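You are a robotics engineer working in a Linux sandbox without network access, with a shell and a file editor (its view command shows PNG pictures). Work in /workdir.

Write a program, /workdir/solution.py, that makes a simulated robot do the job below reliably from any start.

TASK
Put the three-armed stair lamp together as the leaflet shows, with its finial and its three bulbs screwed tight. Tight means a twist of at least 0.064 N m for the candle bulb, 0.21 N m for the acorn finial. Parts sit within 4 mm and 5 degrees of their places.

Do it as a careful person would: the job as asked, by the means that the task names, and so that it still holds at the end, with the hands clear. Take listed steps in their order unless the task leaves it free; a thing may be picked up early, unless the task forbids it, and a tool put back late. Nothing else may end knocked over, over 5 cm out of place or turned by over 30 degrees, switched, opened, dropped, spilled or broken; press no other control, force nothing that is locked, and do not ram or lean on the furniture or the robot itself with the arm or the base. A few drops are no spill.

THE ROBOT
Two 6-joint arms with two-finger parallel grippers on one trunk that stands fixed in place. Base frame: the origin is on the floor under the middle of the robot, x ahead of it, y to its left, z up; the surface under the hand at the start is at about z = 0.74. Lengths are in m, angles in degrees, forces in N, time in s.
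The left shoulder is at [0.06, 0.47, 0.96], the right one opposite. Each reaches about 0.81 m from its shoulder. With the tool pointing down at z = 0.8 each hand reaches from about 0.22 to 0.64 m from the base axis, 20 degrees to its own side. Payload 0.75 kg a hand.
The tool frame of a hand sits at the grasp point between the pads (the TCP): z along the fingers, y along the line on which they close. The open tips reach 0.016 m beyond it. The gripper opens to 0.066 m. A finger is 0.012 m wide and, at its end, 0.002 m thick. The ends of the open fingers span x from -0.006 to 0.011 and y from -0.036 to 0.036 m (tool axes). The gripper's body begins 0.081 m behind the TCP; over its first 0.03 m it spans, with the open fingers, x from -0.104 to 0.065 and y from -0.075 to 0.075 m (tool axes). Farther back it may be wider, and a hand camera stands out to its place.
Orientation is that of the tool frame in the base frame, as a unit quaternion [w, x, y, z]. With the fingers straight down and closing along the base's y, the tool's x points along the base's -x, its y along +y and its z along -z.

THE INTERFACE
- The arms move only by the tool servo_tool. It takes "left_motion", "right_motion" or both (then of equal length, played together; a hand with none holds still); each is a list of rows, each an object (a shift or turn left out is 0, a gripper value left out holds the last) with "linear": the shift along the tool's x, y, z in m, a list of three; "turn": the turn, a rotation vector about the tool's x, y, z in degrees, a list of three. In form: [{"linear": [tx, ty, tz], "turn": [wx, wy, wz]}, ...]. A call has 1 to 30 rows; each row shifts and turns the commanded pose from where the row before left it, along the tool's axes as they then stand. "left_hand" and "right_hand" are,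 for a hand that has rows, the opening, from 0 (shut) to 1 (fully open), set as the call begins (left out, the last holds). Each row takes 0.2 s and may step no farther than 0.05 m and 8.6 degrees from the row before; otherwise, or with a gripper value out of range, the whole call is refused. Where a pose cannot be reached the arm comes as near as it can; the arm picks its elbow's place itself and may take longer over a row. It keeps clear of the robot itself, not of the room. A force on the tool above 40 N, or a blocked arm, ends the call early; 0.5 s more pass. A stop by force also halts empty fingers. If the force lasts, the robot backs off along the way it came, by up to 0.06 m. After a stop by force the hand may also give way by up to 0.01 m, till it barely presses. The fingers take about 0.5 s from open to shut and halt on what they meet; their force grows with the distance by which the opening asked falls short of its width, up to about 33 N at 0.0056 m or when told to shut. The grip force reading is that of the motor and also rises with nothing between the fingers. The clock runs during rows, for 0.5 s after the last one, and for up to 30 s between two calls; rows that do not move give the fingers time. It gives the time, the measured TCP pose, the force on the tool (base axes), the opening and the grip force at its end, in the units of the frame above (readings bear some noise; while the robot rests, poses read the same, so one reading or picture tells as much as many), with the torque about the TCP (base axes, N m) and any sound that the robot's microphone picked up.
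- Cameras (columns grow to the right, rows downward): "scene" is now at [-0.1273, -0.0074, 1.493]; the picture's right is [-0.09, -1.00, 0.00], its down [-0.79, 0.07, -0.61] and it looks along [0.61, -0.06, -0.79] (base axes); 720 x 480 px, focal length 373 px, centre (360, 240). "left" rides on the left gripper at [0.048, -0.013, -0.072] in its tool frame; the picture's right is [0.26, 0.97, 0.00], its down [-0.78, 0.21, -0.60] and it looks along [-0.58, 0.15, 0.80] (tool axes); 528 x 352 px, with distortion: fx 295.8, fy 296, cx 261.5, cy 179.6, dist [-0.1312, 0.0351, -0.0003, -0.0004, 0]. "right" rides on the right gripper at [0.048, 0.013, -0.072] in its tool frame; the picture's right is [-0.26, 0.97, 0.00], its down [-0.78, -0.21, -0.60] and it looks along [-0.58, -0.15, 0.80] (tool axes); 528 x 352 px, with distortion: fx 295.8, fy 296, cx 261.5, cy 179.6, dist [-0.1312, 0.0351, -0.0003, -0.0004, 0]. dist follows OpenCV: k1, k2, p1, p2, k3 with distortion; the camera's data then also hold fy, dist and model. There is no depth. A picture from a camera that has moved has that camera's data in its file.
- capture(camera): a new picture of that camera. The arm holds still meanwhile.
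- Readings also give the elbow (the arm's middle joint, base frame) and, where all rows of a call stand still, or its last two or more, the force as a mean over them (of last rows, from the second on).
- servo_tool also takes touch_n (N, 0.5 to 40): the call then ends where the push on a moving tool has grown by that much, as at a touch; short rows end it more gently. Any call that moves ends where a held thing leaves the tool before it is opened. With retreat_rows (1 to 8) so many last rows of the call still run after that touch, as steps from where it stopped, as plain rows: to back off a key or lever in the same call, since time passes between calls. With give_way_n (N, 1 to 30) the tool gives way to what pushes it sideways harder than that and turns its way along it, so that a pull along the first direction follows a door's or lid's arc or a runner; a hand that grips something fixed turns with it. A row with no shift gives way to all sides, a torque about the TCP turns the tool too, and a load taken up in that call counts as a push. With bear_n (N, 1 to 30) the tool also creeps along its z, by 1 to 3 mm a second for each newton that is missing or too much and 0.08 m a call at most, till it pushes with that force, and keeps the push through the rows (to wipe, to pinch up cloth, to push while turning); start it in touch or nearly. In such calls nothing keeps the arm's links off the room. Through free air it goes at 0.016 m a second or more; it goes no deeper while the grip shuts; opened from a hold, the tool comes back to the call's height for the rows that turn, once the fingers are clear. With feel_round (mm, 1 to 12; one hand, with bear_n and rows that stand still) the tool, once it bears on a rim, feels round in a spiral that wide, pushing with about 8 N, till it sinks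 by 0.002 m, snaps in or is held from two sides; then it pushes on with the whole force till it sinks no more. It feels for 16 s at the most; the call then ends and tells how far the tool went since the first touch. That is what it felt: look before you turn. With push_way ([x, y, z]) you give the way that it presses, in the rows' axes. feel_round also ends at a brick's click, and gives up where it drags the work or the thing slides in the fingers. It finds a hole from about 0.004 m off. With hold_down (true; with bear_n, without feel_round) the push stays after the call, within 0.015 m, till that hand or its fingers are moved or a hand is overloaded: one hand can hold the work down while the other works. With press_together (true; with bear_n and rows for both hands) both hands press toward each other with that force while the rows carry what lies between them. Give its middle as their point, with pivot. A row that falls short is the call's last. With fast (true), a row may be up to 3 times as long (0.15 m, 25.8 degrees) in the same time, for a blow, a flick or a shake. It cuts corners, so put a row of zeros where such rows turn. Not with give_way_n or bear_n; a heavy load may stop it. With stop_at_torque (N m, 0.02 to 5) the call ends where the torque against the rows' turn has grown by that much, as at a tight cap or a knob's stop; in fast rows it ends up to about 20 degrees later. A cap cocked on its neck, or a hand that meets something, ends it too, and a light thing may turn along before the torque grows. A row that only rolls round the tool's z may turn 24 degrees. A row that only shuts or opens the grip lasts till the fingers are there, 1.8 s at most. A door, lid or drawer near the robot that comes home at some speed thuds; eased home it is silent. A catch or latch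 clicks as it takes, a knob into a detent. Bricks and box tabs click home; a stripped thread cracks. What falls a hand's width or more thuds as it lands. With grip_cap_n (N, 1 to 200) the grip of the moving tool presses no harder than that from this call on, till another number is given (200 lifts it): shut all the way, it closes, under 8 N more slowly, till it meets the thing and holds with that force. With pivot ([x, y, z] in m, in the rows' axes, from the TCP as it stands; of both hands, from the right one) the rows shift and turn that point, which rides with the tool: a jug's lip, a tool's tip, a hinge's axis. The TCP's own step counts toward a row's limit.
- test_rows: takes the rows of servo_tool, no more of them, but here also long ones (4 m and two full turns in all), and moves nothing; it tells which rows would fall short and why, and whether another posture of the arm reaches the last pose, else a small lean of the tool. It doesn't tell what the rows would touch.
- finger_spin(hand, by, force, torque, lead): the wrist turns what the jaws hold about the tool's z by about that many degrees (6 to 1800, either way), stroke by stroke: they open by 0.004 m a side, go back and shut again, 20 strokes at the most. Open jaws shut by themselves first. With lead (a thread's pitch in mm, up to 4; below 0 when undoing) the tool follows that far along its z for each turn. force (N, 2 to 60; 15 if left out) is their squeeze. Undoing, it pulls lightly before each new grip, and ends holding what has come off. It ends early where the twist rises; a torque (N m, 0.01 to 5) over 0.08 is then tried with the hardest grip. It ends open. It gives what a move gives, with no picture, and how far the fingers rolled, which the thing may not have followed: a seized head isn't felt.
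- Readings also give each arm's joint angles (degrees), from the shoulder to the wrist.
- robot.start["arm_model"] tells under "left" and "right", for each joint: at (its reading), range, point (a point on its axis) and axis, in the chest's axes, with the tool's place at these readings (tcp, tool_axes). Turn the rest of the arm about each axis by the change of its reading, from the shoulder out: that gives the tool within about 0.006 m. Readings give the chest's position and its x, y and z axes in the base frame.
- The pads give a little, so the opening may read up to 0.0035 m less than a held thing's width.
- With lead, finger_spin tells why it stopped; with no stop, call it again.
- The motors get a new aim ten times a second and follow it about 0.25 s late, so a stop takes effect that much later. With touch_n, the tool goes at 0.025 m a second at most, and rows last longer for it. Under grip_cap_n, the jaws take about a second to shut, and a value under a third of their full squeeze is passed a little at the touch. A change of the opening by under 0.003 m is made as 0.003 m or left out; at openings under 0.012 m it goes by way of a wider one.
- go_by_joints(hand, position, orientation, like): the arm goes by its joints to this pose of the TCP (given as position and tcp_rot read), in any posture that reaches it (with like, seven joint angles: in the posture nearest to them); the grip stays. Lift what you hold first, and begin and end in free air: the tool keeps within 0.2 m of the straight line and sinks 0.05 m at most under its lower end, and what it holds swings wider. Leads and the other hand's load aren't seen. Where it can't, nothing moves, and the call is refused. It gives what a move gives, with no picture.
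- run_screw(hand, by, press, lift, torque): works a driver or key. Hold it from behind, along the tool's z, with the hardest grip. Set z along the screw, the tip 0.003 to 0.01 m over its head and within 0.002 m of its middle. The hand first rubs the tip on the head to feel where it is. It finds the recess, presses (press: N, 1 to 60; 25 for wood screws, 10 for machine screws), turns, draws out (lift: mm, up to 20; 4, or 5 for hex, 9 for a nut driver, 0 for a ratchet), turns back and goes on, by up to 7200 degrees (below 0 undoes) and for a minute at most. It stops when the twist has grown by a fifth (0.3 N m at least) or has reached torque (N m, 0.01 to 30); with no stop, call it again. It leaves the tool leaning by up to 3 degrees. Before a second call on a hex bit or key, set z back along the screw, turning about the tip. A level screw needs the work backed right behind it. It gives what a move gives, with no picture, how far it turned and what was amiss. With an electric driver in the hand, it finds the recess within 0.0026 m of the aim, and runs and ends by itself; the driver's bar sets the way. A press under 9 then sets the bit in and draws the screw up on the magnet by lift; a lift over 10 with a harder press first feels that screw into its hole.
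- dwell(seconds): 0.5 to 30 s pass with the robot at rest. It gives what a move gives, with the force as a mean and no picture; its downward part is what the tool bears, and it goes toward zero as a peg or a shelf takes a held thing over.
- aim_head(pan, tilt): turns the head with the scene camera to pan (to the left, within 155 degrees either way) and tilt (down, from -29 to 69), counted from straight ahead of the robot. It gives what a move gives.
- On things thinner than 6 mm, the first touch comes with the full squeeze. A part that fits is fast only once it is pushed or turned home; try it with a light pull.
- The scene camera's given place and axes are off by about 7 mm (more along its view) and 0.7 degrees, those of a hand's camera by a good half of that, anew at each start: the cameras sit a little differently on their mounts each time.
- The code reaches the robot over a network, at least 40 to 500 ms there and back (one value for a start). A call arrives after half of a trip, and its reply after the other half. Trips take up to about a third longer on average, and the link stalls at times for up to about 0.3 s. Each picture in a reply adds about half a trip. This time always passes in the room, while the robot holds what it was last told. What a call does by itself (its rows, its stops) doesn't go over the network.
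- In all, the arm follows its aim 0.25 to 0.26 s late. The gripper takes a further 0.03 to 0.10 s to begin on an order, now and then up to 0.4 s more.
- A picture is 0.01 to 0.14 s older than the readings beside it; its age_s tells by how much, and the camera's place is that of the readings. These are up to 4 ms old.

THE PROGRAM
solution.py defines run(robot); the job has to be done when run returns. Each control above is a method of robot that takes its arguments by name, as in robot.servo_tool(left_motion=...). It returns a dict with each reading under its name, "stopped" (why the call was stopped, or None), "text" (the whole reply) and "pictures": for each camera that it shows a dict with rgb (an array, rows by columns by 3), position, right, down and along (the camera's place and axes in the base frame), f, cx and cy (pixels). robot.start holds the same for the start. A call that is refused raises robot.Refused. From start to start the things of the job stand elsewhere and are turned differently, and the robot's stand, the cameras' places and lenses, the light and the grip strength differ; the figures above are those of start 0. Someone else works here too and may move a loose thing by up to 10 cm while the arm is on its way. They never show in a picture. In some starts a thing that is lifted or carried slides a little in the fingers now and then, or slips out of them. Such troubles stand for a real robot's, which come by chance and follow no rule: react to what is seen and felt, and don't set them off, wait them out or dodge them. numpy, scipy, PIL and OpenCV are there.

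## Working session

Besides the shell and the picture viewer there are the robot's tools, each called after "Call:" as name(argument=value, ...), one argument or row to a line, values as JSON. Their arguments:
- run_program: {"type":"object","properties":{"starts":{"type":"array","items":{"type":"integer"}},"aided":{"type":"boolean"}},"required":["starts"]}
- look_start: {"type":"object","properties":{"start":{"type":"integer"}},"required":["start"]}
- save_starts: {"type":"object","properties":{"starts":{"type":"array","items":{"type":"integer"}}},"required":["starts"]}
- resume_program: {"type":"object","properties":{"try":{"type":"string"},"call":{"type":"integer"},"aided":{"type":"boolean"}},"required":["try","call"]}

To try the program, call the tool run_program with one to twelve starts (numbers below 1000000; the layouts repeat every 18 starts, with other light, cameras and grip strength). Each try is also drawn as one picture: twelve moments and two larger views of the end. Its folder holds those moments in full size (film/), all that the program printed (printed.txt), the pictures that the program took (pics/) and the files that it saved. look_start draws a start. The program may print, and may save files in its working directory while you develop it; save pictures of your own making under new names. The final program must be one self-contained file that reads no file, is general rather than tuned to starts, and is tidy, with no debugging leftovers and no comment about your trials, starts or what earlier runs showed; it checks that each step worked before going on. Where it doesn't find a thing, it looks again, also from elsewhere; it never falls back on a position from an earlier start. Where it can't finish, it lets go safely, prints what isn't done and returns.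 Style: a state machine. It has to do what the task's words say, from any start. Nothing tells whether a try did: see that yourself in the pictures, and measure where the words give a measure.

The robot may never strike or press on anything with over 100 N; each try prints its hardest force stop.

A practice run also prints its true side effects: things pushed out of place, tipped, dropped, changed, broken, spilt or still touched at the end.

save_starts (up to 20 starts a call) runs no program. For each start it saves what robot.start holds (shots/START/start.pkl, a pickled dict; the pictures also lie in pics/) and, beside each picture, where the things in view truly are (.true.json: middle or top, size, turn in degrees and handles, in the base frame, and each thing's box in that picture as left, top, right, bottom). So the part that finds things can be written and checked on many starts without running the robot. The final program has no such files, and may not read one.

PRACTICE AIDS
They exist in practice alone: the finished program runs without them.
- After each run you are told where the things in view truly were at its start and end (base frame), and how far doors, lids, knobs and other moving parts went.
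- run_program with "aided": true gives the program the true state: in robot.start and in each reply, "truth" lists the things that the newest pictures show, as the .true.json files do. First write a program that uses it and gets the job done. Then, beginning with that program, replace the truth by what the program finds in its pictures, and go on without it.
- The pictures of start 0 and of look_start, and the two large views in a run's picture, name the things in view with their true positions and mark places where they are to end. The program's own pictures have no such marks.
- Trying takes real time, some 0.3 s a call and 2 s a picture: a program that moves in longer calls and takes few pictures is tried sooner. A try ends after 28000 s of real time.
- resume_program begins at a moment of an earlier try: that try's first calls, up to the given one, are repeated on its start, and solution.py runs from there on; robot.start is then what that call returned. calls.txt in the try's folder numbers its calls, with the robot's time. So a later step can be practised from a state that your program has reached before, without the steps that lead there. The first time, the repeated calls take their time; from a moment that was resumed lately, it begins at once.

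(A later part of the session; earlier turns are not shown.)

```bash
cd /workdir && cat src/h_world.py
```

```text
# ---------------------------------------------------------------- the robot among the things

class Head:
    """The scene camera's pose as the robot gives it."""

    def __init__(self, picture):
        self.T = from_picture(picture)

    @staticmethod
    def jacobian():
        return np.zeros((6, Belief.SIZE))


class World:
    """All that is known about the robot and the table, kept up to date from pictures."""

    SEEN = 0.5

    def __init__(self, robot):
        self.robot, self.belief, self.rng = robot, Belief(), np.random.default_rng(0)
        self.kinds, self.open_fingers = catalogue(), Shape(finger_solids())
        self.free_room = Shape([Lathe([(0, 0), (160, 0), (160, 150), (0, 150)], BRASS)], 8 * MM)
        self.hands = [Hand(self.belief, self.call, robot.start, name) for name in ('left', 'right')]
        self.head = Head(robot.start['pictures']['scene'])
        self.eye = Body(self.belief, np.eye(4), self.head)
        self.eye.loosen(0.6, (5, 5, 9), self.eye.T)
        self.things = [Thing(self.belief, kind) for kind in self.kinds.values() for _ in range(kind.count)]
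        self.table_colours, self.table_sides, self.mirages = {}, None, []
        self.reserved, self.to_come, self.cramped = [], [], False

    def call(self, tool, **arguments):
        try:
            reply = getattr(self.robot, tool)(**arguments)
        except self.robot.Refused as refusal:
            raise Refusal(f'{tool} was refused: {refusal}') from None
        if 'left_position' in reply:
            for hand in self.hands:
                hand.read(reply)
        return reply

    def all(self, name):
        return [thing for thing in self.things if thing.kind.name == name]

    def known(self, but=()):
        return [thing for thing in self.things if thing.known and thing not in but]

    def on_table(self, points):
        """How far each point (x, y) lies inside the table's edge."""
        return -(points @ self.table_sides[:, :2].T + self.table_sides[:, 2]).max(-1)

    # -- looking

    def find_table(self, view):
        """Takes the table's outline from the green that a view from the head shows."""
        green = cv2.morphologyEx((view.share[..., GREEN] > 0.6).astype(np.uint8), cv2.MORPH_OPEN, np.ones((5, 5)))
        _, patches, sizes, _ = cv2.connectedComponentsWithStats(green)
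        pixels = np.argwhere(patches == 1 + np.argmax(sizes[1:, cv2.CC_STAT_AREA]))[:, ::-1]
        outline = cv2.convexHull(pixels.astype(np.int32))[:, 0]
        self.table_sides = ConvexHull(view.on_level(outline, TABLE_Z)[:, :2]).equations

    def table_in(self, view):
        """The pixels of a view that look down on the table, well inside its edge."""
        pixels = np.mgrid[0:view.width:4, 0:view.height:4].T
        inside = self.on_table(view.on_level(pixels, TABLE_Z)[..., :2]) > 15 * MM
        return cv2.resize(inside.astype(np.uint8), (view.width, view.height), interpolation=cv2.INTER_NEAREST) > 0

    def picture(self, hand=None):
        """A new view from a hand's camera, or from the head."""
        name, camera = (hand.name, hand.camera) if hand else ('scene', self.eye)
        picture = self.call('capture', camera=name)['pictures'][name]
        if hand:
            hand.read_picture(picture)
        else:
            self.head.T = from_picture(picture)
        colour = table_colour(picture['rgb'])
        if colour is not None or name not in self.table_colours:
            self.table_colours[name] = np.array([137.0, 150.0, 124.0]) if colour is None else colour
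        view = View(picture, camera.T, self.table_colours[name])
        view.camera = camera
        return view

    def mask_robot(self, view):
        view.robot_depth[:] = 9
        for hand in self.hands:
            if view.camera is not hand.camera:
                for centre, radius in zip(*hand.balls()):
                    view.hide_behind(centre + CUBE * (0.85 * radius + 4 * MM), 1)
                continue
            depths = np.arange(16, -65, -4)
            sections = [[(x, y + hand.opening / MM / 2, z) for x in s[:2] for y in s[2:]]
                        for z, s in zip(depths, map(finger_section, depths))]
            for mirror in (1, -1):
                for piece in zip(sections, sections[1:]):
                    view.hide_behind(apply(hand.T, np.vstack(piece) * (MM, mirror * MM, MM)), 3)

    def find_fingers(self, hand, view):
        """Measures how the camera sits on the hand, from the open fingers in its picture."""
        relation = hand.fingers.against(hand.camera)
        spread = relation @ self.belief.P @ relation.T
        fit = best_fit(view, self.open_fingers, hand.T, spread, [], False, self.rng)
        if fit is None or fit.support < 0.4:
            return False
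        self.belief.update(fit.rows @ relation, fit.values, fit.noise())
        view.T = hand.camera.T
        return True

    def in_front_of(self, view, thing, T):
        """The known things that may hide parts of a thing at pose T."""
        eye, middle = view.T[:3, 3], apply(T, thing.shape.centre)
        way, found = unit(middle - eye), []
        for other in self.known(but=[thing]):
            to = other.middle - eye
            if norm(to - way * np.clip(to @ way, 0, norm(middle - eye))) < other.shape.radius + thing.shape.radius:
                found.append((other.shape, other.T))
        return found

    def in_column(self, middle):
        """Whether a finial with this middle would stick in the column's top, whose outline is much like its own."""
        tops = [apply(column.T, COLUMN_HEIGHT * MM * UP) for column in self.all('column') if column.known]
        return any(norm(middle - top) < 13 * MM for top in tops)

    def measure(self, view, thing, thorough):
        """Fits a thing near where it is believed to be, and learns from that.

        Gives True if it is there, False if it is not, and None if this view cannot tell.
        """
        relation, others = thing.against(view.camera), self.in_front_of(view, thing, thing.T)
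        spread, fit, play, merit = relation @ self.belief.P @ relation.T, None, None, -1
        pockets_filled = thing.kind.name == 'foot' and all(arm.in_lamp for arm in self.all('arm'))
        looks_round = thing.kind.is_round or pockets_filled
        for k, wider in enumerate(thing.plays()[:3 if thorough else 1]):
            tried = best_fit(view, thing.shape, thing.T, spread + wider, others, looks_round, self.rng)
            if tried is None:
                return None
            if tried.support * min(1, tried.edges / max((fit or tried).edges, 1) + 0.2) - 0.025 * k > merit:
                fit, play, merit = tried, wider, tried.support - 0.025 * k
        note_fit(self, view, thing, fit)
        if fit.support < self.SEEN or fit.edges < 20:
            return False if fit.support < 0.35 and fit.edges >= 30 else None
        if thing.kind.name == 'finial' and self.in_column(apply(fit.T, thing.shape.centre)):
            return False
        if self.belief.surprise(fit.rows @ relation, fit.values, fit.noise()) > 25:
            if fit.support < 0.6:
                return None
            self.belief.P[thing.slot, thing.slot] += play + np.outer(fit.step, fit.step)
        self.learn(view, thing, fit)
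        return True

    def learn(self, view, thing, fit):
        self.belief.update(fit.rows @ thing.against(view.camera), fit.values, fit.noise())
        view.T = view.camera.T
        if thing.kind.name == 'foot' and not any(arm.in_lamp or arm.grip is not None for arm in self.all('arm')):
            turn, margin = pocket_turn(view, thing.T)
            if abs(turn) > 5 * DEG and margin > 0.03:
                say('pockets turned', turn / DEG, margin)
                thing.local = thing.local @ rz(turn)
                thing.loosen(3 * UP, 0, thing.T)

    def look(self, hand=None, first=()):
        """Takes a picture and measures all that it shows; gives the view, with the outcome for each thing."""
        view = self.picture(hand)
        self.mask_robot(view)
        sizes = {}
        for thing in self.known():
            middle = apply(inv(view.T), thing.middle)
            size = view.focal[0] * thing.shape.radius / norm(middle)
            outside = np.abs(view.project(middle) - view.middle) - view.middle
            if middle[2] > 0 and outside.max() < size and (hand is None or norm(middle) < 0.45 or thing in first):
                sizes[thing] = size
        view.outcome = {}
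        order = sorted(sizes, key=lambda t: (t.kind.name == 'leaflet', t.parent is not None, t in first, -sizes[t]))
        for thing in order:
            view.outcome[thing] = seen = self.measure(view, thing, thing in first)
            if seen is not None:
                thing.misses = 0 if seen else thing.misses + (1 if hand or not thing.is_loose else 3)
        return view

    # -- keeping clear

    @staticmethod
    def gaps(centres, radii, obstacles, limit):
        """For each set of balls, its least distance from the obstacles (shape, pose), up to limit."""
        least = np.full(len(centres), limit)
        for shape, T in obstacles:
            offset = centres - apply(T, shape.centre)
            near = np.einsum('kni,kni->kn', offset, offset) < (shape.radius + radii + limit) ** 2
            sets, balls = np.nonzero(near)
            if len(sets):
                np.minimum.at(least, sets, shape.distance(apply(inv(T), centres[sets, balls])) - radii[balls])
        return least

    def obstacles(self, but=()):
        return [(thing.shape, thing.T) for thing in self.known(but)]

    def clearance(self, hand, q, opening, obstacles, limit=30 * MM, others=True, floor=TABLE_Z):
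        """For each posture, how far the hand and arm stay from the table, the obstacles and the rest of the robot."""
        frames, gripper = hand.frames(q), gripper_balls(opening)
        limb = limb_balls(frames)
        centres = np.concatenate([apply(frames[-1], gripper[:, :3]), limb], 1)
        radii = np.r_[gripper[:, 3], LIMB_RADII]
        padded = radii + np.where(radii > 16 * MM, 4 * MM, 0)
        lowest = (centres[..., 2] - 2 * padded + radii).min(1)
        least = np.minimum(self.gaps(centres, padded, obstacles, limit), lowest - floor)
        bench = np.maximum(centres[:, :len(gripper), 0] - 0.195, centres[:, :len(gripper), 2] - 0.84)
        least = np.minimum(least, (bench - padded[:len(gripper)]).min(1))
        body = centres[:, :len(BODY_BALLS) - 3, None]
        own = np.linalg.norm(body - limb[:, None], axis=3) - BODY_BALLS[:-3, 3, None] - (LIMB_RADII - 10 * MM)
        least = np.minimum(least, np.where(own.min((1, 2)) < 0, -1, 1))
        if others:
            there, sizes = self.other(hand).balls()
            big, large = radii > 10 * MM, sizes > 10 * MM
            apart = np.linalg.norm(centres[:, big, None] - there[large], axis=3) - radii[big, None] - sizes[large]
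            least = np.minimum(least, apart.min((1, 2)) - 40 * MM)
        return least

    def load_clearance(self, thing, poses, obstacles, limit=30 * MM):
        points = apply(poses, thing.shape.skin[:250])
        least = self.gaps(points, np.zeros(points.shape[1]), obstacles, limit)
        return np.minimum(least, points[..., 2].min(1) - TABLE_Z)

    def other(self, hand):
        return self.hands[1 - self.hands.index(hand)]

    # -- travelling

    @property
    def safe_level(self):
        """The height to keep above: while the place of a part is in doubt, it may stand anywhere."""
        return TABLE_Z + 65 * MM * any(thing.kind.is_part and not thing.checked for thing in self.things)

    def room_at(self, hand, q):
        """How far the hand and its load stay from all else."""
        obstacles = self.obstacles(but=[hand.load])
        room = self.clearance(hand, q, hand.opening, obstacles, floor=self.safe_level)
        if hand.load:
            room = np.minimum(room, self.load_clearance(hand.load, hand.frames(q)[-1] @ hand.load.local, obstacles))
        return room

    def route(self, hand, goal, margin):
        """Postures that lead to the goal by straight moves of the joints, clear of everything and as low as may be.

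        A load keeps in from the table's edge, as far as the two ends of its way allow.
        """
        def inside(q):
            return self.on_table(apply(hand.frames(q)[-1] @ hand.load.local, hand.load.shape.centre[None])[:, 0, :2])

        def room_at(q):
            room = self.room_at(hand, q)
            return np.minimum(room, margin + 0.3 * (inside(q) - rim)) if hand.load else room

        def between(a, b):
            return np.linspace(a, b, 2 + int(np.abs((b - a) * (0.6, 0.6, 0.5, 0.25, 0.25, 0.12)).sum() / (12 * MM)))

        def free(a, b):
            q = between(a, b)
            tips = hand.frames(q)[-1][:, :3, 3]
            away = np.linalg.norm(tips[:, None] - tips[[0, -1]], axis=2)
            need = np.minimum(margin, (room_at(q[[0, -1]]) - 3 * MM + 0.2 * away).min(1))
            return all((room_at(q[k::3]) >= need[k::3]).all() for k in range(min(3, len(q))))

        def raised(q, height):
            for inward in (0, 0.3, 0.7):
                T = hand.frames(q)[-1]
                back = unit((shoulder(hand.side) - T[:3, 3]) * (1, 1, 0))
                higher = hand.posture_near(moved(T, height * (UP + inward * back)), q)
                if within_limits(higher, not within_limits(q)):
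                    return higher
            return q

        def exits(q):
            """The posture itself and those straight above it that can be reached from it, by height."""
            found, least = {0: q}, min(room_at(q[None])[0], margin) - 3 * MM
            for height in (0.03, 0.06, 0.1, 0.15, 0.22):
                room = room_at(between(q, raised(q, height)))
                if room.min() >= least and room[-1] > margin / 2:
                    found[height] = raised(q, height)
            return found

        rim = min(margin / 0.3, *inside(np.array([hand.q, goal])) - 10 * MM) if hand.load else 0
        if free(hand.q, goal):
            return [goal]
        ups, downs = exits(hand.q), exits(goal)
        for up, down in sorted(((up, down) for up in ups for down in downs), key=lambda pair: sum(pair) + max(pair)):
            a, b = ups[up], downs[down]
            over = raised((a + b) / 2, 0.06)
            for stops in [[a, b]] + [[a, over, b]] * bool(room_at(over[None])[0] > margin):
                if all(free(p, q) for p, q in zip(stops, stops[1:])):
                    return stops[not up:] + [goal] * bool(down)
        trees = [[[hand.q] * bool(up) + [a] for up, a in ups.items()],
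                 [[goal] * bool(down) + [b] for down, b in downs.items()]]
        for _ in range(150):
            base = raised(hand.q + self.rng.uniform() * (goal - hand.q), self.rng.uniform(0.02, 0.25))
            q = np.clip(base + self.rng.normal(0, (12, 8, 8, 12, 12, 30)) * DEG, JOINT_LOW, JOINT_HIGH)
            if room_at(q[None])[0] < margin:
                continue
            joined = []
            for tree in trees:
                nearest = sorted(tree, key=lambda branch: norm(branch[-1] - q))[:2]
                joined.append(next((branch + [q] for branch in nearest if free(branch[-1], q)), None))
                tree += [joined[-1]] if joined[-1] else []
            if all(joined):
                return joined[0][1:] + joined[1][-2::-1]
        return None

    def travel(self, hand, goal):
        """Takes a hand through free air to a posture."""
        stops = self.route(hand, goal, 22 * MM) or self.route(hand, goal, 10 * MM)
        if stops is None:
            raise Trouble(f'no free way for the {hand.name} hand')
        for before, stop in zip([hand.q] + stops, stops):
            legs = int(np.ceil(np.abs((stop - before) * (1, 1, 1, 0.5, 0.7, 0.3)).max() / (40 * DEG)))
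            for leg in range(1, legs + 1):
                q = before + (stop - before) * leg / legs
                if leg == legs or abs(q[4]) > 8 * DEG:
                    hand.jump(q)

    def park(self, hand):
        """Takes a hand out of the other's way and out of the head's view."""
        if np.abs(hand.q - PARKED).max() > 8 * DEG:
            self.travel(hand, PARKED)

    def viewpoints(self, hand, point, but=()):
        """Postures from which a hand's camera has a point in view between its fingers, as (cost, hand, posture)."""
        yaw, pitch, distance = np.meshgrid(np.arange(0, 360, 22.5) * DEG, np.array([-15, 0, 15, 30, 45]) * DEG,
                                           (0.19, 0.24, 0.3))
        tools, distance = tool_facing(yaw.ravel(), pitch.ravel()), distance.ravel()
        cameras = tools @ hand.camera.local
        sight = cameras[:, :3, :3] @ unit((0.03 * hand.side, -0.17, 1))
        eyes = point - distance[:, None] * sight
        tools[:, :3, 3] = eyes - cameras[:, :3, 3]
        q = hand.postures(tools)[:, 0]
        cost = 0.3 * strain(q) + 25 * distance + (np.arccos(-sight[:, 2]) / (15 * DEG) - 2.2) ** 2
        cost += 0.2 * np.abs(q - hand.q).sum(1)
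        live = np.flatnonzero(np.isfinite(cost))
        room = self.clearance(hand, q[live], FULL_OPENING, self.obstacles(), others=False, floor=self.safe_level)
        live = live[room > 25 * MM]
        for shape, T in self.obstacles(but):
            into = inv(T)
            cost[live] += 5 * shape.blocks(np.tile(apply(into, point), (len(live), 1)), apply(into, eyes[live]), 0.01)
        return [(cost[k], hand, q[k]) for k in live]

    def go_and_see(self, point, but=(), vary=0):
        """Takes the camera that is best placed for it to a view of a point; gives its hand, or None."""
        views = [view for hand in self.hands for view in self.viewpoints(hand, point, but)]
        views.sort(key=lambda view: view[0] + self.rng.uniform(0, 2 * min(vary, 3)))
        for _, hand, q in views[:4]:
            self.park(self.other(hand))
            if self.route(hand, q, 22 * MM):
                self.travel(hand, q)
                if hand.opening < FULL_OPENING - 4 * MM:
                    hand.set_opening(FULL_OPENING)
                return hand
        return None
```

```bash
cd /workdir && cat src/l_job.py
```

```text
# ---------------------------------------------------------------- the job

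class Assembly:
    """The job as a state machine: each state is a method that gives the next state, or None at the end."""

    STEPS = ('arm', 'cover', 'column', 'finial', 'bulb', 'shade')
    HEAD_AIMS = ((0, 50), (15, 55), (-15, 55))
    MOST_SETBACKS, MOST_STATES = 40, 700

    def __init__(self, robot):
        self.world = World(robot)
        self.foot = self.world.all('foot')[0]
        self.parts = [thing for thing in self.world.things if thing.kind.is_part]
        self.thing = self.move = self.grasp = self.setting = self.targets = None
        self.site, self.reluctance, self.sweep_points = None, 4.0, []
        self.setbacks = self.surveys = 0
        self.reviewed = False

    def run(self, state):
        for _ in range(self.MOST_STATES):
            try:
                say('STATE', state.__name__)
                state = state()
            except (Trouble, ValueError) as trouble:  # a fit or a plan that has no solution is a setback as well
                say('TROUBLE', trouble)
                print(f'Setback: {trouble}.')
                self.setbacks += 1
                state = self.recover if self.setbacks < self.MOST_SETBACKS + 8 else None
            if state is None:
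                break
        self.finish()

    # -- what is done

    @staticmethod
    def is_set(thing):
        """Whether a part stands in the lamp well enough to be fastened, or to be left as it is."""
        if not thing.in_lamp:
            return False
        seat, kind = thing.seat, thing.kind
        error, slant = seat.error(thing), lean(inv(seat.T) @ thing.T)
        if kind.torque:
            on_thread = thing.turns > 0.5 or (error[2] < kind.thread + 3 * MM and slant < 20 * DEG)
            return on_thread and not thing.spins_idly
        if kind.name == 'arm':
            return error[2] < seat.depth - 2 * MM and norm(error[:2]) < 7 * MM and slant < 8 * DEG
        return error[2] < 3.5 * MM and norm(error[:2]) < 4 * MM and slant < 5 * DEG

    def goals(self, thing):
        """The free places in the lamp for a part; those far from it come first, while the way there is open."""
        places = [place for place in free_places(self.world, thing) if place.in_lamp]
        apart = [norm(place.T[:2, 3] - thing.T[:2, 3]) for place in places]
        for place, distance in zip(places, apart):
            place.cost = 15 * (max(apart) - distance) * (thing.kind.name != 'arm')
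        return places

    def stopovers(self, thing, rests=None):
        return stopovers(self.world, thing, rests)

    # -- states that look

    def get_ready(self):
        for hand in self.world.hands:
            hand.jump(PARKED)
        self.survey()
        return self.calibrate

    def calibrate(self):
        """Lets each hand's camera see its own fingers and the table, which shows how the arm's readings err."""
        world = self.world
        for hand in world.hands:
            hand.set_opening(FULL_OPENING)
            for x, y, yaw, pitch in ((0.3, 0.3, -0.5, 0), (0.36, 0.16, -0.9, 0.2)):
                world.travel(hand, hand.postures(shift(x, y * hand.side, 1.0) @ tool_facing(yaw * hand.side, pitch))[0])
                world.find_fingers(hand, world.picture(hand))
                world.look(hand)
            world.park(hand)
        return self.choose_job

    def survey(self):
        """Looks from the head, with the arms out of the way, for all that is missing or may have moved."""
        world = self.world
        for hand in world.hands:
            hand.has_bumped = False
            world.park(hand)
        pan, tilt = self.HEAD_AIMS[self.surveys % len(self.HEAD_AIMS)]
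        world.call('aim_head', pan=pan, tilt=tilt)
        view = world.look()
        if world.table_sides is None:
            world.find_table(view)
        self.surveys += 1
        search = Search(world, view)
        for thing in world.things:
            if not thing.known:
                search.find(thing, 0.45)
        lost = [thing for thing in self.parts if not thing.known]
        if not lost:
            return self.choose_job
        points = [np.array([x, y, TABLE_Z]) for x in (0.3, 0.46, 0.62) for y in np.arange(-0.5, 0.51, 0.2)]
        self.sweep_points = sorted(points, key=lambda point: norm(point - lost[0].middle))
        self.sweep_points[:0] = [(*thing.middle[:2], TABLE_Z) for thing in lost if thing.middle[2] > 0.5]
        return self.sweep

    def sweep(self):
        """Looks over the table with the hands' cameras, a stretch at a time, for the parts that are still missing."""
        lost = [thing for thing in self.parts if not thing.known]
        if not lost:
            return self.choose_job
        if not self.sweep_points:
            self.world.mirages = []
            self.setbacks += 8
            raise Trouble(f'the {lost[0].kind.name} is nowhere to be seen')
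        point = np.array(self.sweep_points.pop(0))
        hand = self.world.go_and_see(point)
        if hand:
            search = Search(self.world, self.world.look(hand))
            for thing in lost:
                search.find(thing, 0.55, point, 0.2)
        return self.sweep

    def inspect(self):
        """Makes sure from close by that a thing is there, and how it lies."""
        world, thing = self.world, self.thing
        where = thing.middle
        for attempt in range(2):
            hand = world.go_and_see(where, [thing], vary=attempt + thing.troubles)
            if hand is None:
                break
            thing.known = thing.seat is not None or not thing.kind.is_part
            view = world.look(hand, [thing])
            if thing.in_lamp and not view.outcome.get(thing) and self.foot.misses >= 2:
                self.thing = self.foot
                return self.inspect
            thing.known = bool(view.outcome.get(thing)) or Search(world, view, [thing]).has_sunk(thing)
            if thing.known or any(Search(world, view).find(thing, 0.55, where, radius) for radius in (0.08, 0.2)):
                thing.checked = norm(thing.middle - where) < 0.05
                find_seat(world, thing)
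                return self.choose_job
        thing.known, thing.checked, thing.seat = False, False, None
        world.mirages.append((thing.kind.name, where))
        return self.survey

    # -- states that decide

    def choose_job(self):
        world = self.world
        if self.setbacks >= self.MOST_SETBACKS:
            return None
        if not all(thing.known for thing in self.parts) or any(hand.has_bumped for hand in world.hands):
            return self.survey
        doubtful = [thing for thing in world.known() if thing.doubtful]
        if doubtful:
            self.thing = min(doubtful, key=lambda thing: min(norm(thing.middle - h.T[:3, 3]) for h in world.hands))
            return self.inspect
        world.reserved, world.to_come = [], []
        if not any(thing.in_lamp for thing in self.parts):
            site = self.site = Site(world, self.reluctance, self.site)
            say('site', site.place.T[:2, 3] / MM, 'cost', site.cost, site.reached, [t.kind.name for t in site.in_the_way])
            world.reserved, world.to_come = site.room, site.lamp
            if site.in_the_way:
                return self.pick(site.in_the_way, self.stopovers)
            if not site.reached:
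                return self.pick([self.foot], lambda foot: [site.place])
            world.to_come = []
        for name in self.STEPS:
            undone = [thing for thing in world.all(name) if not thing.is_fitted]
            for self.thing in filter(self.is_set, undone):
                return self.fasten
            if undone:
                return self.pick(undone, self.goals)
        return None if self.reviewed else self.review

    def plan(self, things, goals_of):
        """Chooses the easiest of these things and the first move toward its goals; tells whether there is one."""
        plans = [(*first_move(self.world, thing, goals_of(thing)), thing) for thing in things]
        cost, self.move, self.thing = min(plans, key=lambda plan: plan[0] + 3 * plan[2].troubles)
        return np.isfinite(cost)

    def pick(self, things, goals_of):
        for self.world.cramped in (False, True):
            if self.plan(things, goals_of):
                return self.take
        return self.make_room

    def make_room(self):
        """Has a part moved that is in a thing's way; failing that, the thing is to be raked."""
        thing, (spot, in_the_way) = self.thing, blockers(self.world, self.thing)
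        self.world.reserved = self.world.reserved + [(self.world.free_room, shift(*spot, TABLE_Z))]
        if in_the_way and self.plan(in_the_way, self.stopovers):
            return self.take
        self.thing = thing
        return self.rake

    def review(self):
        """Has the outer parts of the finished lamp looked at once more."""
        self.reviewed = True
        for thing in self.world.all('shade') + self.world.all('finial'):
            thing.checked, thing.done = False, thing.kind.torque > 0
        return self.choose_job

    # -- states that act

    def take(self):
        self.grasp = Grasp(self.world, self.thing, self.move.source, self.move.grasp)
        self.grasp.approach()
        self.grasp.close()
        self.targets = [self.move.target.place]
        if self.thing is self.foot:
            return self.slide_foot
        self.grasp.lift()
        return self.set_down

    def rake(self):
        world, thing = self.world, self.thing
        thing.checked = False
        if thing is self.foot or thing.seat:
            raise Trouble(f'there is no way to move the {thing.kind.name}')
        thing.troubles += 1
        Rake(world, thing).push()
        return self.choose_job

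    def slide_foot(self):
        self.reluctance *= 1.1
        self.grasp.drag(self.targets[0])
        self.reluctance *= 1.8
        self.grasp.release()
        return self.choose_job

    def set_down(self):
        self.setting = Setting(self.grasp, self.targets)
        self.setting.arrive()
        self.setting.enter()
        self.setting.lower()
        return self.let_go

    def let_go(self):
        thing, place = self.thing, self.setting.place
        self.grasp.release(place.parent)
        thing.troubles += 0.5 * (not place.in_lamp)
        if place.in_lamp and not self.is_set(thing):
            thing.checked = False
            thing.loosen(2, 3, thing.level_frame)
            raise Trouble(f'the {thing.kind.name} does not seem to sit in its place')
        self.world.look()
        return self.choose_job

    def fasten(self):
        """Pushes an arm home or screws a part tight; the other parts only rest in their seats."""
        kind = self.thing.kind
        if kind.torque or kind.name == 'arm':
            self.grasp = (Screwing if kind.torque else Pushing)(self.world, self.thing)
            self.grasp.approach()
            self.grasp.fasten()
        if kind.name in ('cover', 'column'):
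            self.thing.take_seat(shift(z=self.thing.seat.error(self.thing)[2]))
        if kind.name == 'finial':
            for thing in self.parts:
                if thing.kind.name in ('arm', 'cover', 'column'):
                    thing.take_seat()
        self.thing.done = True
        return self.choose_job

    # -- states that mend

    def recover(self):
        """Gets the hands into free air; a thing that is still held is put down where it can be taken anew."""
        self.world.call('dwell', seconds=0.5)
        if self.thing:
            self.thing.troubles += 1
        grasp = self.grasp
        if grasp and grasp.hand.load:
            if grasp.holds() and grasp.thing is not self.foot:
                return self.put_aside
            grasp.give_up()
        if grasp and not grasp.over:
            grasp.withdraw()
        return self.choose_job

    def put_aside(self):
        """Tries the intended place once more, then a stopover, then any way of laying the thing on the table."""
        grasp, thing = self.grasp, self.grasp.thing
        grasp.rescues += 1
        if grasp.rescues > 5:
            grasp.abandon()
            return self.choose_job
        grasp.rise()
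        if grasp.rescues > 3:
            self.targets = self.stopovers(thing, [resting(thing.shape, -thing.local[2, :3])] + thing.kind.rests)
        elif grasp.rescues > 1:
            self.targets = self.stopovers(thing) + [grasp.source]
        elif grasp.hand.has_bumped and not self.targets[0].in_lamp:
            self.targets = [grasp.source]
        return self.set_down

    def finish(self):
        """Leaves nothing in the hands, takes them away, and tells what is not done."""
        for hand in self.world.hands:
            for step in (self.grasp.abandon if hand.load else None, lambda: self.world.park(hand)):
                try:
                    step and step()
                except Trouble as trouble:
                    print(f'Setback: {trouble}.')
        undone = [thing.kind.name for thing in self.parts if thing is not self.foot and not thing.is_fitted]
        print('Not done: ' + ', '.join(undone) + '.' if undone else 'The lamp is together.')


def run(robot):
    job = Assembly(robot)
    job.run(job.get_ready)
```

```bash
cd /workdir && cat src/j_plan.py; grep -n -i "leaflet" src/*.py | cut -c1-170
```

```text
# ---------------------------------------------------------------- choosing grasps and places

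STANDOFF = 50 * MM
BLOCK_CORNER = np.array([-96, 7.8, -50.7]) * MM
CORNER_FIRST = np.array([-9, -9, 0]) * DEG
HALF_IN = 12 * MM
TIPPED_OUT = shift(-65 * MM, 0, -18 * MM) @ ry(64 * DEG) @ shift(88 * MM, 0, 40 * MM)


class Place:
    """Where a thing is, or is to be: a pose on a parent, which it enters from above by depth.

    The fit is close over the last stretch, named gate; peg is the point of the thing that must find the way in.
    """

    def __init__(self, local, parent=None, depth=0.0, gate=None, peg=(0, 0, 0), cost=0.0):
        self.local, self.parent, self.depth, self.peg, self.cost = local, parent, depth, np.array(peg, float), cost
        self.gate = depth if gate is None else gate
        self.mouth = self.peg + self.gate * UP
        self.clear_height = max(depth, 15 * MM) + 25 * MM

    @property
    def T(self):
        return self.local if self.parent is None else self.parent.T @ self.local

    @property
    def in_lamp(self):
        return self.parent is not None and self.parent.kind.is_part

    @property
    def snug(self):
        """Whether it is a pocket of the hub, which a block has to enter corner first."""
        return self.peg.any() and self.depth > HALF_IN

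    @property
    def tipped(self):
        """The pose, in the place's frame, in which a block begins to enter."""
        return moved(turned(np.eye(4), CORNER_FIRST, self.peg), (self.depth - 2 * MM) * UP)

    def error(self, thing):
        """How far the peg of a thing is from where it should be."""
        return apply(inv(self.T) @ thing.T, self.peg) - self.peg


def holder_places(holder):
    if holder.kind.name == 'bulb holder':
        return [Place(T @ shift(z=6.5 * MM), holder, 13.5 * MM) for T in BULB_HOLES]
    return [Place(T @ shift(0, 90.5 * MM, 75 * MM) @ rz(np.pi / 2) @ ry(2.8 * DEG), holder, 6 * MM, peg=BLOCK_CORNER)
            for T in ARM_POCKETS]


def lamp_places(name, parent):
    """The places in the lamp for a kind of part, on the foot or on an arm."""
    if name == 'arm':
        return [Place(T @ shift(ARM_SPAN * MM, 0, SOCKET_TOP * MM), parent, 20.8 * MM, peg=BLOCK_CORNER) for T in SLOTS]
    if name == 'bulb':
        return [Place(shift(z=-14 * MM), parent, 14 * MM)]
    if name == 'shade':
        return [Place(shift(z=-29 * MM), parent, 89 * MM, 7.7 * MM)]
    height = HUB_TOP + {'cover': 0, 'column': 28, 'finial': 88}[name]
    return [Place(shift(z=height * MM), parent, (ROD_TOP - height) * MM)]


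def free_places(world, thing):
    """The places for a thing, in the lamp and in its holder, that no other has taken."""
    name = thing.kind.name
    places = [place for holder in world.all(name + ' holder') if holder.known for place in holder_places(holder)]
    if name in ('bulb', 'shade'):
        places += [place for arm in world.all('arm') if arm.in_lamp for place in lamp_places(name, arm)]
    elif name in ('arm', 'cover', 'column', 'finial'):
        places += [place for foot in world.all('foot') if foot.known for place in lamp_places(name, foot)]
    others = [other for other in world.all(name) if other.known and other is not thing]
    return [place for place in places if all(gap(place.T, other.T)[0] > 25 * MM for other in others)]


def find_seat(world, thing):
    """Notes the place, if any, in which a thing is seen to stand, and lets it ride with that."""
    thing.seat = None
    for place in free_places(world, thing):
        off, peg = inv(place.T) @ thing.T, place.error(thing)
        if norm(peg[:2]) < 12 * MM and -8 * MM < peg[2] < place.depth + 8 * MM and lean(off) < 25 * DEG:
            if thing.kind.is_round or abs(heading(off[:3, 0])) < 20 * DEG:
                thing.seat = place
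    thing.pass_to(thing.seat.parent if thing.seat else None)


def strain(q, at_need=False):
    """How awkward postures are for fine work: stretched out, with a straight wrist, or twisted."""
    stretched, straight = np.maximum(55 * DEG - q[..., 2], 0), np.maximum(28 * DEG - np.abs(q[..., 4]), 0)
    cost = (stretched / (14 * DEG)) ** 2 + (straight / (8 * DEG)) ** 2 + 4 * (q[..., 4] < 0)
    cost += (q[..., 3] / (90 * DEG)) ** 2 + 0.3 * (q[..., 5] / np.pi) ** 2
    return np.where(within_limits(q, at_need) & (np.abs(q[..., 4]) > (10 if at_need else 12) * DEG), cost, np.inf)


def upright_frame(thing, T):
    """The pose of a round thing spun so that its y axis is level; that of another thing as it is."""
    if not thing.kind.is_round or abs(T[2, 2]) > 0.9:
        return T
    return T @ rz(np.arctan2(-T[2, 1], -T[2, 0]))


def on_block(grasps):
    """Whether these poses of the tool, in the frame of a lamp arm, hold it by its block."""
    return grasps[..., 0, 3] < -60 * MM


def backed(grasps, distance):
    """Grasps drawn back from the thing: along the fingers, or from a block toward its top."""
    drawn = grasps.copy()
    drawn[..., :3, 3] += distance * np.where(on_block(grasps)[..., None], UP, -grasps[..., :3, 2])
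    return drawn


def blindness(hand, tools, point):
    """For each pose of the tool, a cost that grows as a point nears the border of the hand's pictures."""
    seen = apply(inv(tools @ hand.camera.local), point[None])[:, 0]
    outward = (np.abs(seen[:, :2]) / np.maximum(seen[:, 2:], 1 * MM) / (0.95, 0.62)).max(1)
    return 6 * np.clip((outward - 0.55) / 0.4, 0, 1.5) ** 2


class Access:
    """The cost, for one hand, of each grasp of a thing at a place, with the posture that it takes.

    The grasps are the tool's poses in the thing's frame: those of its kind, or others with the row of the kind's
    grasp from which they stem.
    """

    def __init__(self, world, hand, thing, place, obstacles, grasps=None, row=None):
        kind, held = thing.kind, grasps is not None
        grasps = grasps if held else kind.grasps
        rows = np.full(len(grasps), row) if held else np.arange(len(grasps))
        self.hand, self.place, self.frame = hand, place, upright_frame(thing, place.T)
        self.tools, width, wide = self.frame @ grasps, kind.width[rows], kind.opening[rows]
        last, extra = self.frame, np.where(kind.leeway[rows] < 8 * MM, 1.5, 0)
        if place.gate:
            extra += blindness(hand, shift(z=place.gate + 8 * MM) @ self.tools, apply(place.T, place.mouth))
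        if place.gate and kind.name == 'column':
            extra += 12 * (np.abs(kind.pitch[rows] + 34 * DEG) < 20 * DEG)  # seen from its end, its tilt does not show
        if place.peg.any():
            extra += np.where(on_block(grasps), 0, np.inf)
        stages = [(shift(z=place.clear_height) @ self.tools, width)]
        if place.snug:
            stages.append((self.frame @ place.tipped @ grasps, width))
            last = moved(last, (HALF_IN + 3 * MM) * UP)
        stages[:0] = [(last @ grasps, wide), (last @ backed(grasps, STANDOFF), wide)]
        q = hand.postures(np.stack([poses for poses, _ in stages]))
        cost = np.where(np.abs(q - q[0]).max((0, 3)) < 45 * DEG, strain(q, held).max(0), np.inf)
        branch, each = np.argmin(cost, 1), np.arange(len(grasps))
        q, self.cost = q[:, each, branch], cost[each, branch]
        self.q = q[0]
        slant = np.arccos(np.clip(-self.tools[:, 2, 2], -1, 1))
        self.cost += np.where(slant < 80 * DEG, (slant / (55 * DEG)) ** 2 + extra, np.inf)
        for stage, (_, openings) in enumerate(stages):
            for opening in np.unique(openings):
                live = np.flatnonzero(np.isfinite(self.cost) & (openings == opening))
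                if not len(live):
                    continue
                room = world.clearance(hand, q[stage, live], opening, obstacles, 12 * MM, others=False)
                fits = room > (-0.5 if held else 1) * MM
                self.cost[live] += np.where(fits, ((12 * MM - room) / (8 * MM)) ** 2, np.inf)
                if stage == 0 and not held:
                    balls, itself = gripper_balls(opening), [(thing.shape, np.eye(4))]
                    room = world.gaps(apply(grasps[live], balls[:, :3]), balls[:, 3], itself, 5 * MM)
                    self.cost[live[room < 2 * MM]] = np.inf
        self.cost += world.rng.uniform(0, min(thing.troubles, 3), len(grasps))
        self.best = int(np.argmin(self.cost))
        self.open = np.isfinite(self.cost[self.best])


class Move:
    """One hand's way to take a thing from one place to another."""

    def __init__(self, kind, source, target):
        self.hand, self.source, self.target = source.hand, source, target
        putting = np.repeat(target.cost.reshape(-1, YAWS).min(1), YAWS) if kind.is_round else target.cost[kind.squared]
        self.grasp = int(np.argmin(source.cost + putting))
        self.cost = source.cost[self.grasp] + putting[self.grasp]


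def easiest(world, thing, place, obstacles):
    """The access of the hand that takes a thing at a place more easily."""
    return min((Access(world, hand, thing, place, obstacles) for hand in world.hands), key=lambda a: a.cost[a.best])


def free_spots(world, radius, obstacles, wishes):
    """For each wished place, a nearby one on the table with room for a thing of this radius and a hand."""
    grid = np.mgrid[0.24:0.68:0.015, -0.62:0.62:0.015].reshape(2, -1).T
    grid = grid[world.on_table(grid) > radius + 20 * MM]
    column = np.stack([np.c_[grid, np.full(len(grid), TABLE_Z + z)] for z in (0.01, 0.04, 0.08, 0.14)], 1)
    room = world.gaps(column, radius + np.array([0, 0, 0.01, 0.03]), obstacles, 45 * MM)
    spots = []
    for wish in wishes:
        cost = np.linalg.norm(grid - wish, axis=1) - 3 * room + np.where(room < 12 * MM, np.inf, 0)
        if len(cost) and np.isfinite(cost.min()):
            spot = grid[np.argmin(cost)]
            spots += [spot] if all(norm(spot - other) > 0.04 for other in spots) else []
    return spots


def stopovers(world, thing, rests=None):
    """Places where a thing can be put down and taken anew, in one of its stable rests unless others are given.

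    On a cramped table, narrow places count too, at a higher cost.
    """
    kind, places, obstacles = thing.kind, [], world.obstacles(but=[thing]) + world.reserved
    wishes = [(0.3, 0), (0.45, 0)] + [(x, side * y) for side in (1, -1)
                                      for x, y in ((0.3, 0.2), (0.48, 0.16), (0.32, 0.38), (0.5, 0.4))]
    ample = free_spots(world, thing.shape.radius, obstacles, wishes)
    narrow = free_spots(world, 0.6 * thing.shape.radius, obstacles, wishes + [(0.3, -0.1), (0.3, 0.1), (0.51, 0)])
    narrow = [spot for spot in narrow if world.cramped and all(norm(spot - other) > 30 * MM for other in ample)]
    for spot, price in [(spot, 0) for spot in ample] + [(spot, 4) for spot in narrow]:
        for rest in rests or kind.stable_rests():
            lying = lean(rest) > 1 * DEG
            for yaw in [0] if kind.is_round and not lying else np.arange(8) * np.pi / 4:
                T = shift(*spot, TABLE_Z) @ rz(yaw) @ rest
                if not price or world.load_clearance(thing, moved(T, 10 * MM * UP)[None], obstacles)[0] > 9 * MM:
                    places.append(Place(T, cost=price + 2.0 * lying + 6 * norm(spot - (0.38, 0))))
    for place in free_places(world, thing) if kind.name == 'bulb' else ():
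        rest = [(shape, T) for shape, T in obstacles if shape is not place.parent.shape]
        if not place.in_lamp and world.load_clearance(thing, place.T[None], rest)[0] > 3 * MM:
            place.cost = 1.0
            places.append(place)
    return places


def first_move(world, thing, goals):
    """The cost of the cheapest chain of moves that brings a thing to one of the goals, and its first move.

    A thing is not put down where what is still to come would bar the way to it.
    """
    regrasp = 7.0
    obstacles = world.obstacles(but=[thing])

    def accesses(place, to_come=world.to_come * (thing.kind.name != 'foot')):
        return [Access(world, hand, thing, place, obstacles + to_come) for hand in world.hands]

    def cheapest(sources, ends):
        """From the accesses of one place to any of (accesses, cost of the rest)."""
        options = [(Move(thing.kind, source, target), rest) for targets, rest in ends
                   for source, target in zip(sources, targets) if source.open and target.open]
        return min(((move.cost + rest, move) for move, rest in options), key=lambda o: o[0], default=(np.inf, None))

    here = accesses(thing.place, [])
    if not goals or not any(access.open for access in here):
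        return np.inf, None
    ends = [(accesses(goal), goal.cost) for goal in goals]
    if thing.kind.name == 'arm' and world.to_come:
        by_block = on_block(thing.kind.grasps)
        ends = [(end, cost + min(2 * regrasp, *(access.cost[by_block].min() for access in end))) for end, cost in ends]
    cost, move = cheapest(here, ends)
    if cost > regrasp + 1 + min(goal.cost for goal in goals):
        stops = [accesses(place) for place in stopovers(world, thing)]
        reach = ends
        for _ in range(2):
            reach = [(stop, regrasp + stop[0].place.cost + cheapest(stop, reach)[0]) for stop in stops]
            reach = ends + sorted((end for end in reach if np.isfinite(end[1])), key=lambda end: end[1])[:40]
            cost, move = cheapest(here, reach)
            if cost < 2 * regrasp + 2:
                break
    return cost, move


def blockers(world, thing):
    """A spot that has to be free for a thing's sake, and the loose parts that are in the way there.

    They keep the hands from the thing or, if it can be taken, lie where it could pass from hand to hand.
    """
    loose = [other for other in world.known(but=[thing]) if other.is_loose]
    fixed = world.obstacles(but=[thing, *loose])
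    if easiest(world, thing, thing.place, world.obstacles(but=[thing])).open:
        for spot in free_spots(world, thing.shape.radius, fixed + world.reserved, [(0.33, 0)]):
            return spot, [other for other in loose
                          if norm(other.middle[:2] - spot) < thing.shape.radius + other.shape.radius + 60 * MM]
    access = easiest(world, thing, thing.place, fixed)
    costs = [Access(world, access.hand, thing, thing.place, [(other.shape, other.T)]).cost for other in loose]
    return thing.middle[:2], [other for other, cost in zip(loose, costs) if access.open and np.isinf(cost[access.best])]


# ---------------------------------------------------------------- choosing where the lamp stands

FOOT_RADIUS, LAMP_RADIUS = 70 * MM, 136 * MM


class Site:
    """The best spot for the foot: one where the blocks and all screwed parts are in easy reach, over the table.

    The more reluctance, the more it takes to have the foot moved; a former choice is kept unless it is much worse.
    """

    def __init__(self, world, reluctance, former=None):
        foot = world.all('foot')[0]
        here, upright = foot.T[:2, 3], rz(heading(foot.T[:3, 0]))
        grid = np.mgrid[0.32:0.56:0.01, -0.24:0.245:0.01].reshape(2, -1).T
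        grid = grid[(world.on_table(grid) > FOOT_RADIUS + 10 * MM) & (np.linalg.norm(grid - here, axis=1) > 15 * MM)]
        spots = np.vstack([here, grid])
        way = np.linalg.norm(spots - here, axis=1)
        cost = 8 * way + reluctance * (way > 0)

        def postures_at(hand, tools):
            return hand.postures(np.array([shift(*spot, TABLE_Z) for spot in spots])[:, None] @ tools)

        sockets = [apply(upright @ T, (ARM_SPAN * MM, 0, 0.18)) for T in SLOTS]
        above = np.array([moved(TOOL_DOWN, point) for point in sockets + [0.235 * UP]])
        elbows = np.nan_to_num([postures_at(hand, above)[..., 0, 2] for hand in world.hands]).max(0)
        cost += np.where(elbows > 30 * DEG, (np.maximum(55 * DEG - elbows, 0) / (14 * DEG)) ** 2, 99).sum(1)
        arms = np.mean([arm.middle for arm in world.all('arm')], 0)
        hand = min(world.hands, key=lambda hand: norm(arms - shoulder(hand.side)))
        grasps = world.kinds['arm'].grasps[on_block(world.kinds['arm'].grasps)][[3, 5]]
        for place in lamp_places('arm', None):
            stages = [postures_at(hand, upright @ place.local @ T @ grasps) for T in (shift(z=0.065), place.tipped)]
            cost += np.minimum(strain(np.array(stages)).max(0).min(2), 20).mean(1)
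        for hand in world.hands:
            farthest = np.max([np.linalg.norm(spots + s[:2] - shoulder(hand.side)[:2], axis=1) for s in sockets], 0)
            cost += 25 * np.clip(farthest - 0.64, 0, 0.12)
        cost += 100 * np.maximum(25 * MM - np.min([world.on_table(spots + s[:2]) for s in sockets], 0), 0)
        track = here + np.linspace(0, 1, 12)[:, None, None] * (spots - here)
        blocking = {}
        for thing in world.known(but=[foot]):
            outline = apply(thing.T, thing.shape.skin[:150])[:, :2]
            apart = np.linalg.norm(track[..., None, :] - outline, axis=3).min(2)
            passing = (apart[1:].min(0) < np.minimum(FOOT_RADIUS + 12 * MM, apart[0] - 1 * MM)) & (way > 0)
            if thing.kind.is_part:
                blocking[thing] = passing | (apart[-1] < LAMP_RADIUS + (35 if thing.kind.name == 'shade' else 15) * MM)
                cost += 2.5 * blocking[thing]
            else:
                room = apart[-1] - (LAMP_RADIUS if thing.kind.name == 'leaflet' else FOOT_RADIUS + 10 * MM)
                cost += 99 * (passing | (room < 0)) + 30 * np.maximum(0.09 - room, 0)
        if former:
            cost -= 3 * (np.linalg.norm(spots - former.place.T[:2, 3], axis=1) < 5 * MM)
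        best = np.argmin(cost)
        self.cost, self.reached = cost[best], best == 0
        self.place = Place(shift(*spots[best], TABLE_Z) @ upright)
        self.room = [(world.free_room, self.place.T)] + [(foot.shape, shift(*spot, TABLE_Z)) for spot in track[:, best]]
        self.lamp = [(foot.shape, self.place.T)]
        for name in ('arm', 'cover', 'column', 'finial'):
            self.lamp += [(world.kinds[name].shape, self.place.T @ place.local) for place in lamp_places(name, None)]
        self.lamp += [(world.kinds['bulb'].shape, T @ lamp_places('bulb', None)[0].local) for _, T in self.lamp[1:4]]
        lasting = world.obstacles(but=[foot, *blocking]) + self.lamp
        self.in_the_way = [thing for thing, blocks in blocking.items()
                           if blocks[best] or not easiest(world, thing, thing.place, lasting).open]
src/d_parts.py:71:def leaflet_solids():
src/d_parts.py:133:        if self.name == 'leaflet':
src/d_parts.py:146:        least, most = {'leaflet': (-32, 33), 'foot': (0, 120), 'bulb holder': (0, 180)}.get(self.name, (0, 360))
src/d_parts.py:151:        tilt, height = {'arm': (8, 6), 'bulb': (2, 1), 'finial': (8, 1), 'leaflet': (1, 1)}.get(self.name, (0.15, 0.2))
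src/d_parts.py:166:        Kind('leaflet', leaflet_solids(), 1, grid=6, is_round=False, roughness=3),
src/f_belief.py:103:    """A part of the lamp, a holder or the leaflet."""
src/h_world.py:173:        order = sorted(sizes, key=lambda t: (t.kind.name == 'leaflet', t.parent is not None, t in first, -sizes[t]))
src/i_find.py:18:        """What a known thing covers speaks for no other; only holders and the leaflet leave room before them."""
src/i_find.py:20:        covered = np.any([self.view.covered_by(apply(thing.T, piece), 4 if kind.name == 'leaflet' else 1)[0]
src/j_plan.py:328:                room = apart[-1] - (LAMP_RADIUS if thing.kind.name == 'leaflet' else FOOT_RADIUS + 10 * MM)
```

```bash
cd /workdir && cat dev/off.py dev/resume.sh; ls exp; cat exp/main.py; ls tries 2>/dev/null | tail -30; ls
```

```text
# exec this: offline access to the sources and to checkpoints.  job=load('016_start39',170)
import glob,pickle,io,sys,types,time
exec(''.join(open(f).read() for f in sorted(glob.glob('/workdir/src/*.py'))))
np.set_printoptions(precision=2,suppress=True,linewidth=200)
def say(*a): print(*[np.round(w,2) if isinstance(w,(float,np.ndarray)) else w for w in a])
def note_fit(*a): pass
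def truth_near(*a): return ''
Setting.say=lambda *a: None
KINDS=catalogue(); FINGERS=Shape(finger_solids())
def rundir(run): return glob.glob(f'/workdir/runs/*{run}')[-1]
def log_of(run): return pickle.load(open(rundir(run)+'/log.pkl','rb'))
def load(run,call):
    class U(pickle.Unpickler):
        def persistent_load(self,k): return None if k[0]=='robot' else FINGERS if k[0]=='fingers' else KINDS[k[1]] if k[0]=='kind' else KINDS[k[1]].shape
        def find_class(self,module,name): return globals()[name] if name in globals() and not module.startswith(('numpy','builtins')) else super().find_class(module,name)
    return U(open(f'{rundir(run)}/ckpt_{call}.pkl','rb')).load()

NAMES = {'lamp foot': 'foot', 'lamp arm': 'arm', 'fluted shade': 'shade', 'hub cover': 'cover', 'turned column': 'column',
         'candle bulb': 'bulb', 'acorn finial': 'finial', 'bulb holder': 'bulb holder', 'arm holder': 'arm holder',
         'leaflet': 'leaflet'}


def pic_files(run):
    import os
    d=rundir(run); L=log_of(run)
    return dict(zip([i+1 for i,c in enumerate(L['calls']) if c[0]=='capture'],[f for f in sorted(glob.glob(d+'/pics/*.png'),key=lambda f:int(os.path.basename(f).split('_')[0])) if not os.path.basename(f).startswith('000')]))

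_W={}
def scene_at(run,call):
    """(world, view, truth) as believed at a look of a run; hands are posed roughly"""
    import copy
    L=log_of(run); n=next(n for n in L['notes'] if n[0]=='look' and n[1]==call); files=pic_files(run)
    class R: start=L['start']; Refused=Exception
    global catalogue
    catalogue=lambda: KINDS
    if run not in _W: _W[run]=World(R)
    w=_W[run]
    def view_of(n):
        cam=n[2]; p=dict(L['calls'][n[1]-1][2]['pictures'][cam]); p['rgb']=cv2.imread(files[n[1]])[:,:,::-1]
        c=table_colour(p['rgb']); v=View(p,n[3],np.array([137.,150,124]) if c is None else c); return v
    if w.table_sides is None: w.find_table(view_of(next(n for n in L['notes'] if n[0]=='look')))
    r=next(c[2] for c in L['calls'][:call][::-1] if c[0]!='capture' and not isinstance(c[2],str))
    for h,(T,o,off) in zip(w.hands,n[5]):
        h.read(r); h.offset.value=off.copy(); h.play.value*=0; h.base.local=np.eye(4); h.base.local=T@inv(h.T)
    v=view_of(n); v.camera=w.eye if n[2]=='scene' else w.hands[n[2]=='right'].camera
    v.camera.local=inv(v.camera.parent.T)@v.T
    w.belief.P*=0
    for t in w.things: t.known=False; t.put(np.eye(4))
    for i,name,T,o in n[4]: w.things[i].known=True; w.things[i].put(T)
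    v.camera.loosen(0.3,2,v.T)
    w.mask_robot(v)
    return w,v,L['calls'][call-1][2].get('truth',[])

def draw(v,shape,T,im,col):
    for x,y in Contour(v,shape,T,(),spacing=3).found: im[int(y+.5),int(x+.5)]=col

def montage(ims,cols,scale=1,path='/workdir/tmp/a.png'):
    h,w=max(i.shape[0] for i in ims),max(i.shape[1] for i in ims); rows=-(-len(ims)//cols); out=np.zeros((rows*h,cols*w,3),np.uint8)
    for k,i in enumerate(ims): out[k//cols*h:k//cols*h+i.shape[0],k%cols*w:k%cols*w+i.shape[1]]=i
    cv2.imwrite(path,cv2.resize(out[:,:,::-1],None,fx=scale,fy=scale,interpolation=cv2.INTER_AREA if scale<1 else cv2.INTER_CUBIC))
#!/bin/bash
# resume.sh RUN CALL : append that checkpoint to the dev solution.py
python3 - "$1" "$2" <<'P'
import sys,glob,base64,zlib
d=glob.glob(f'/workdir/runs/*{sys.argv[1]}')[-1]
b=base64.b64encode(zlib.compress(open(f'{d}/ckpt_{sys.argv[2]}.pkl','rb').read())).decode()
open('/workdir/solution.py','a').write(f'\nRESUMED_AT, RESUME = {sys.argv[2]}, "{b}"\n')
P
aided.py
main.py
x1.py
x10.py
x11.py
x12.py
x13.py
x14.py
x2.py
x3.py
x4.py
x5.py
x6.py
x7.py
x8.py
x9.py


_choose = Assembly.choose_job


def choose_job(self):
    if not any(t.doubtful or not t.known for t in self.parts):
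        checkpoint(self, self.world)
    return _choose(self)


Assembly.choose_job = choose_job
Assembly.MOST_SETBACKS = 14


def main(robot):
    job = restore(robot) if RESUME else Assembly(robot)
    job.run(job.choose_job if RESUME else job.get_ready)


def run(robot):
    dev_run(robot, main)
build.sh
dev
exp
pics
runs
shots
solution.py
src
src_bak_ctx13
src_bak_ctx14
src_bak_ctx15
src_bak_ctx16
src_bak_ctx17
src_bak_ctx18
start0
tmp
```

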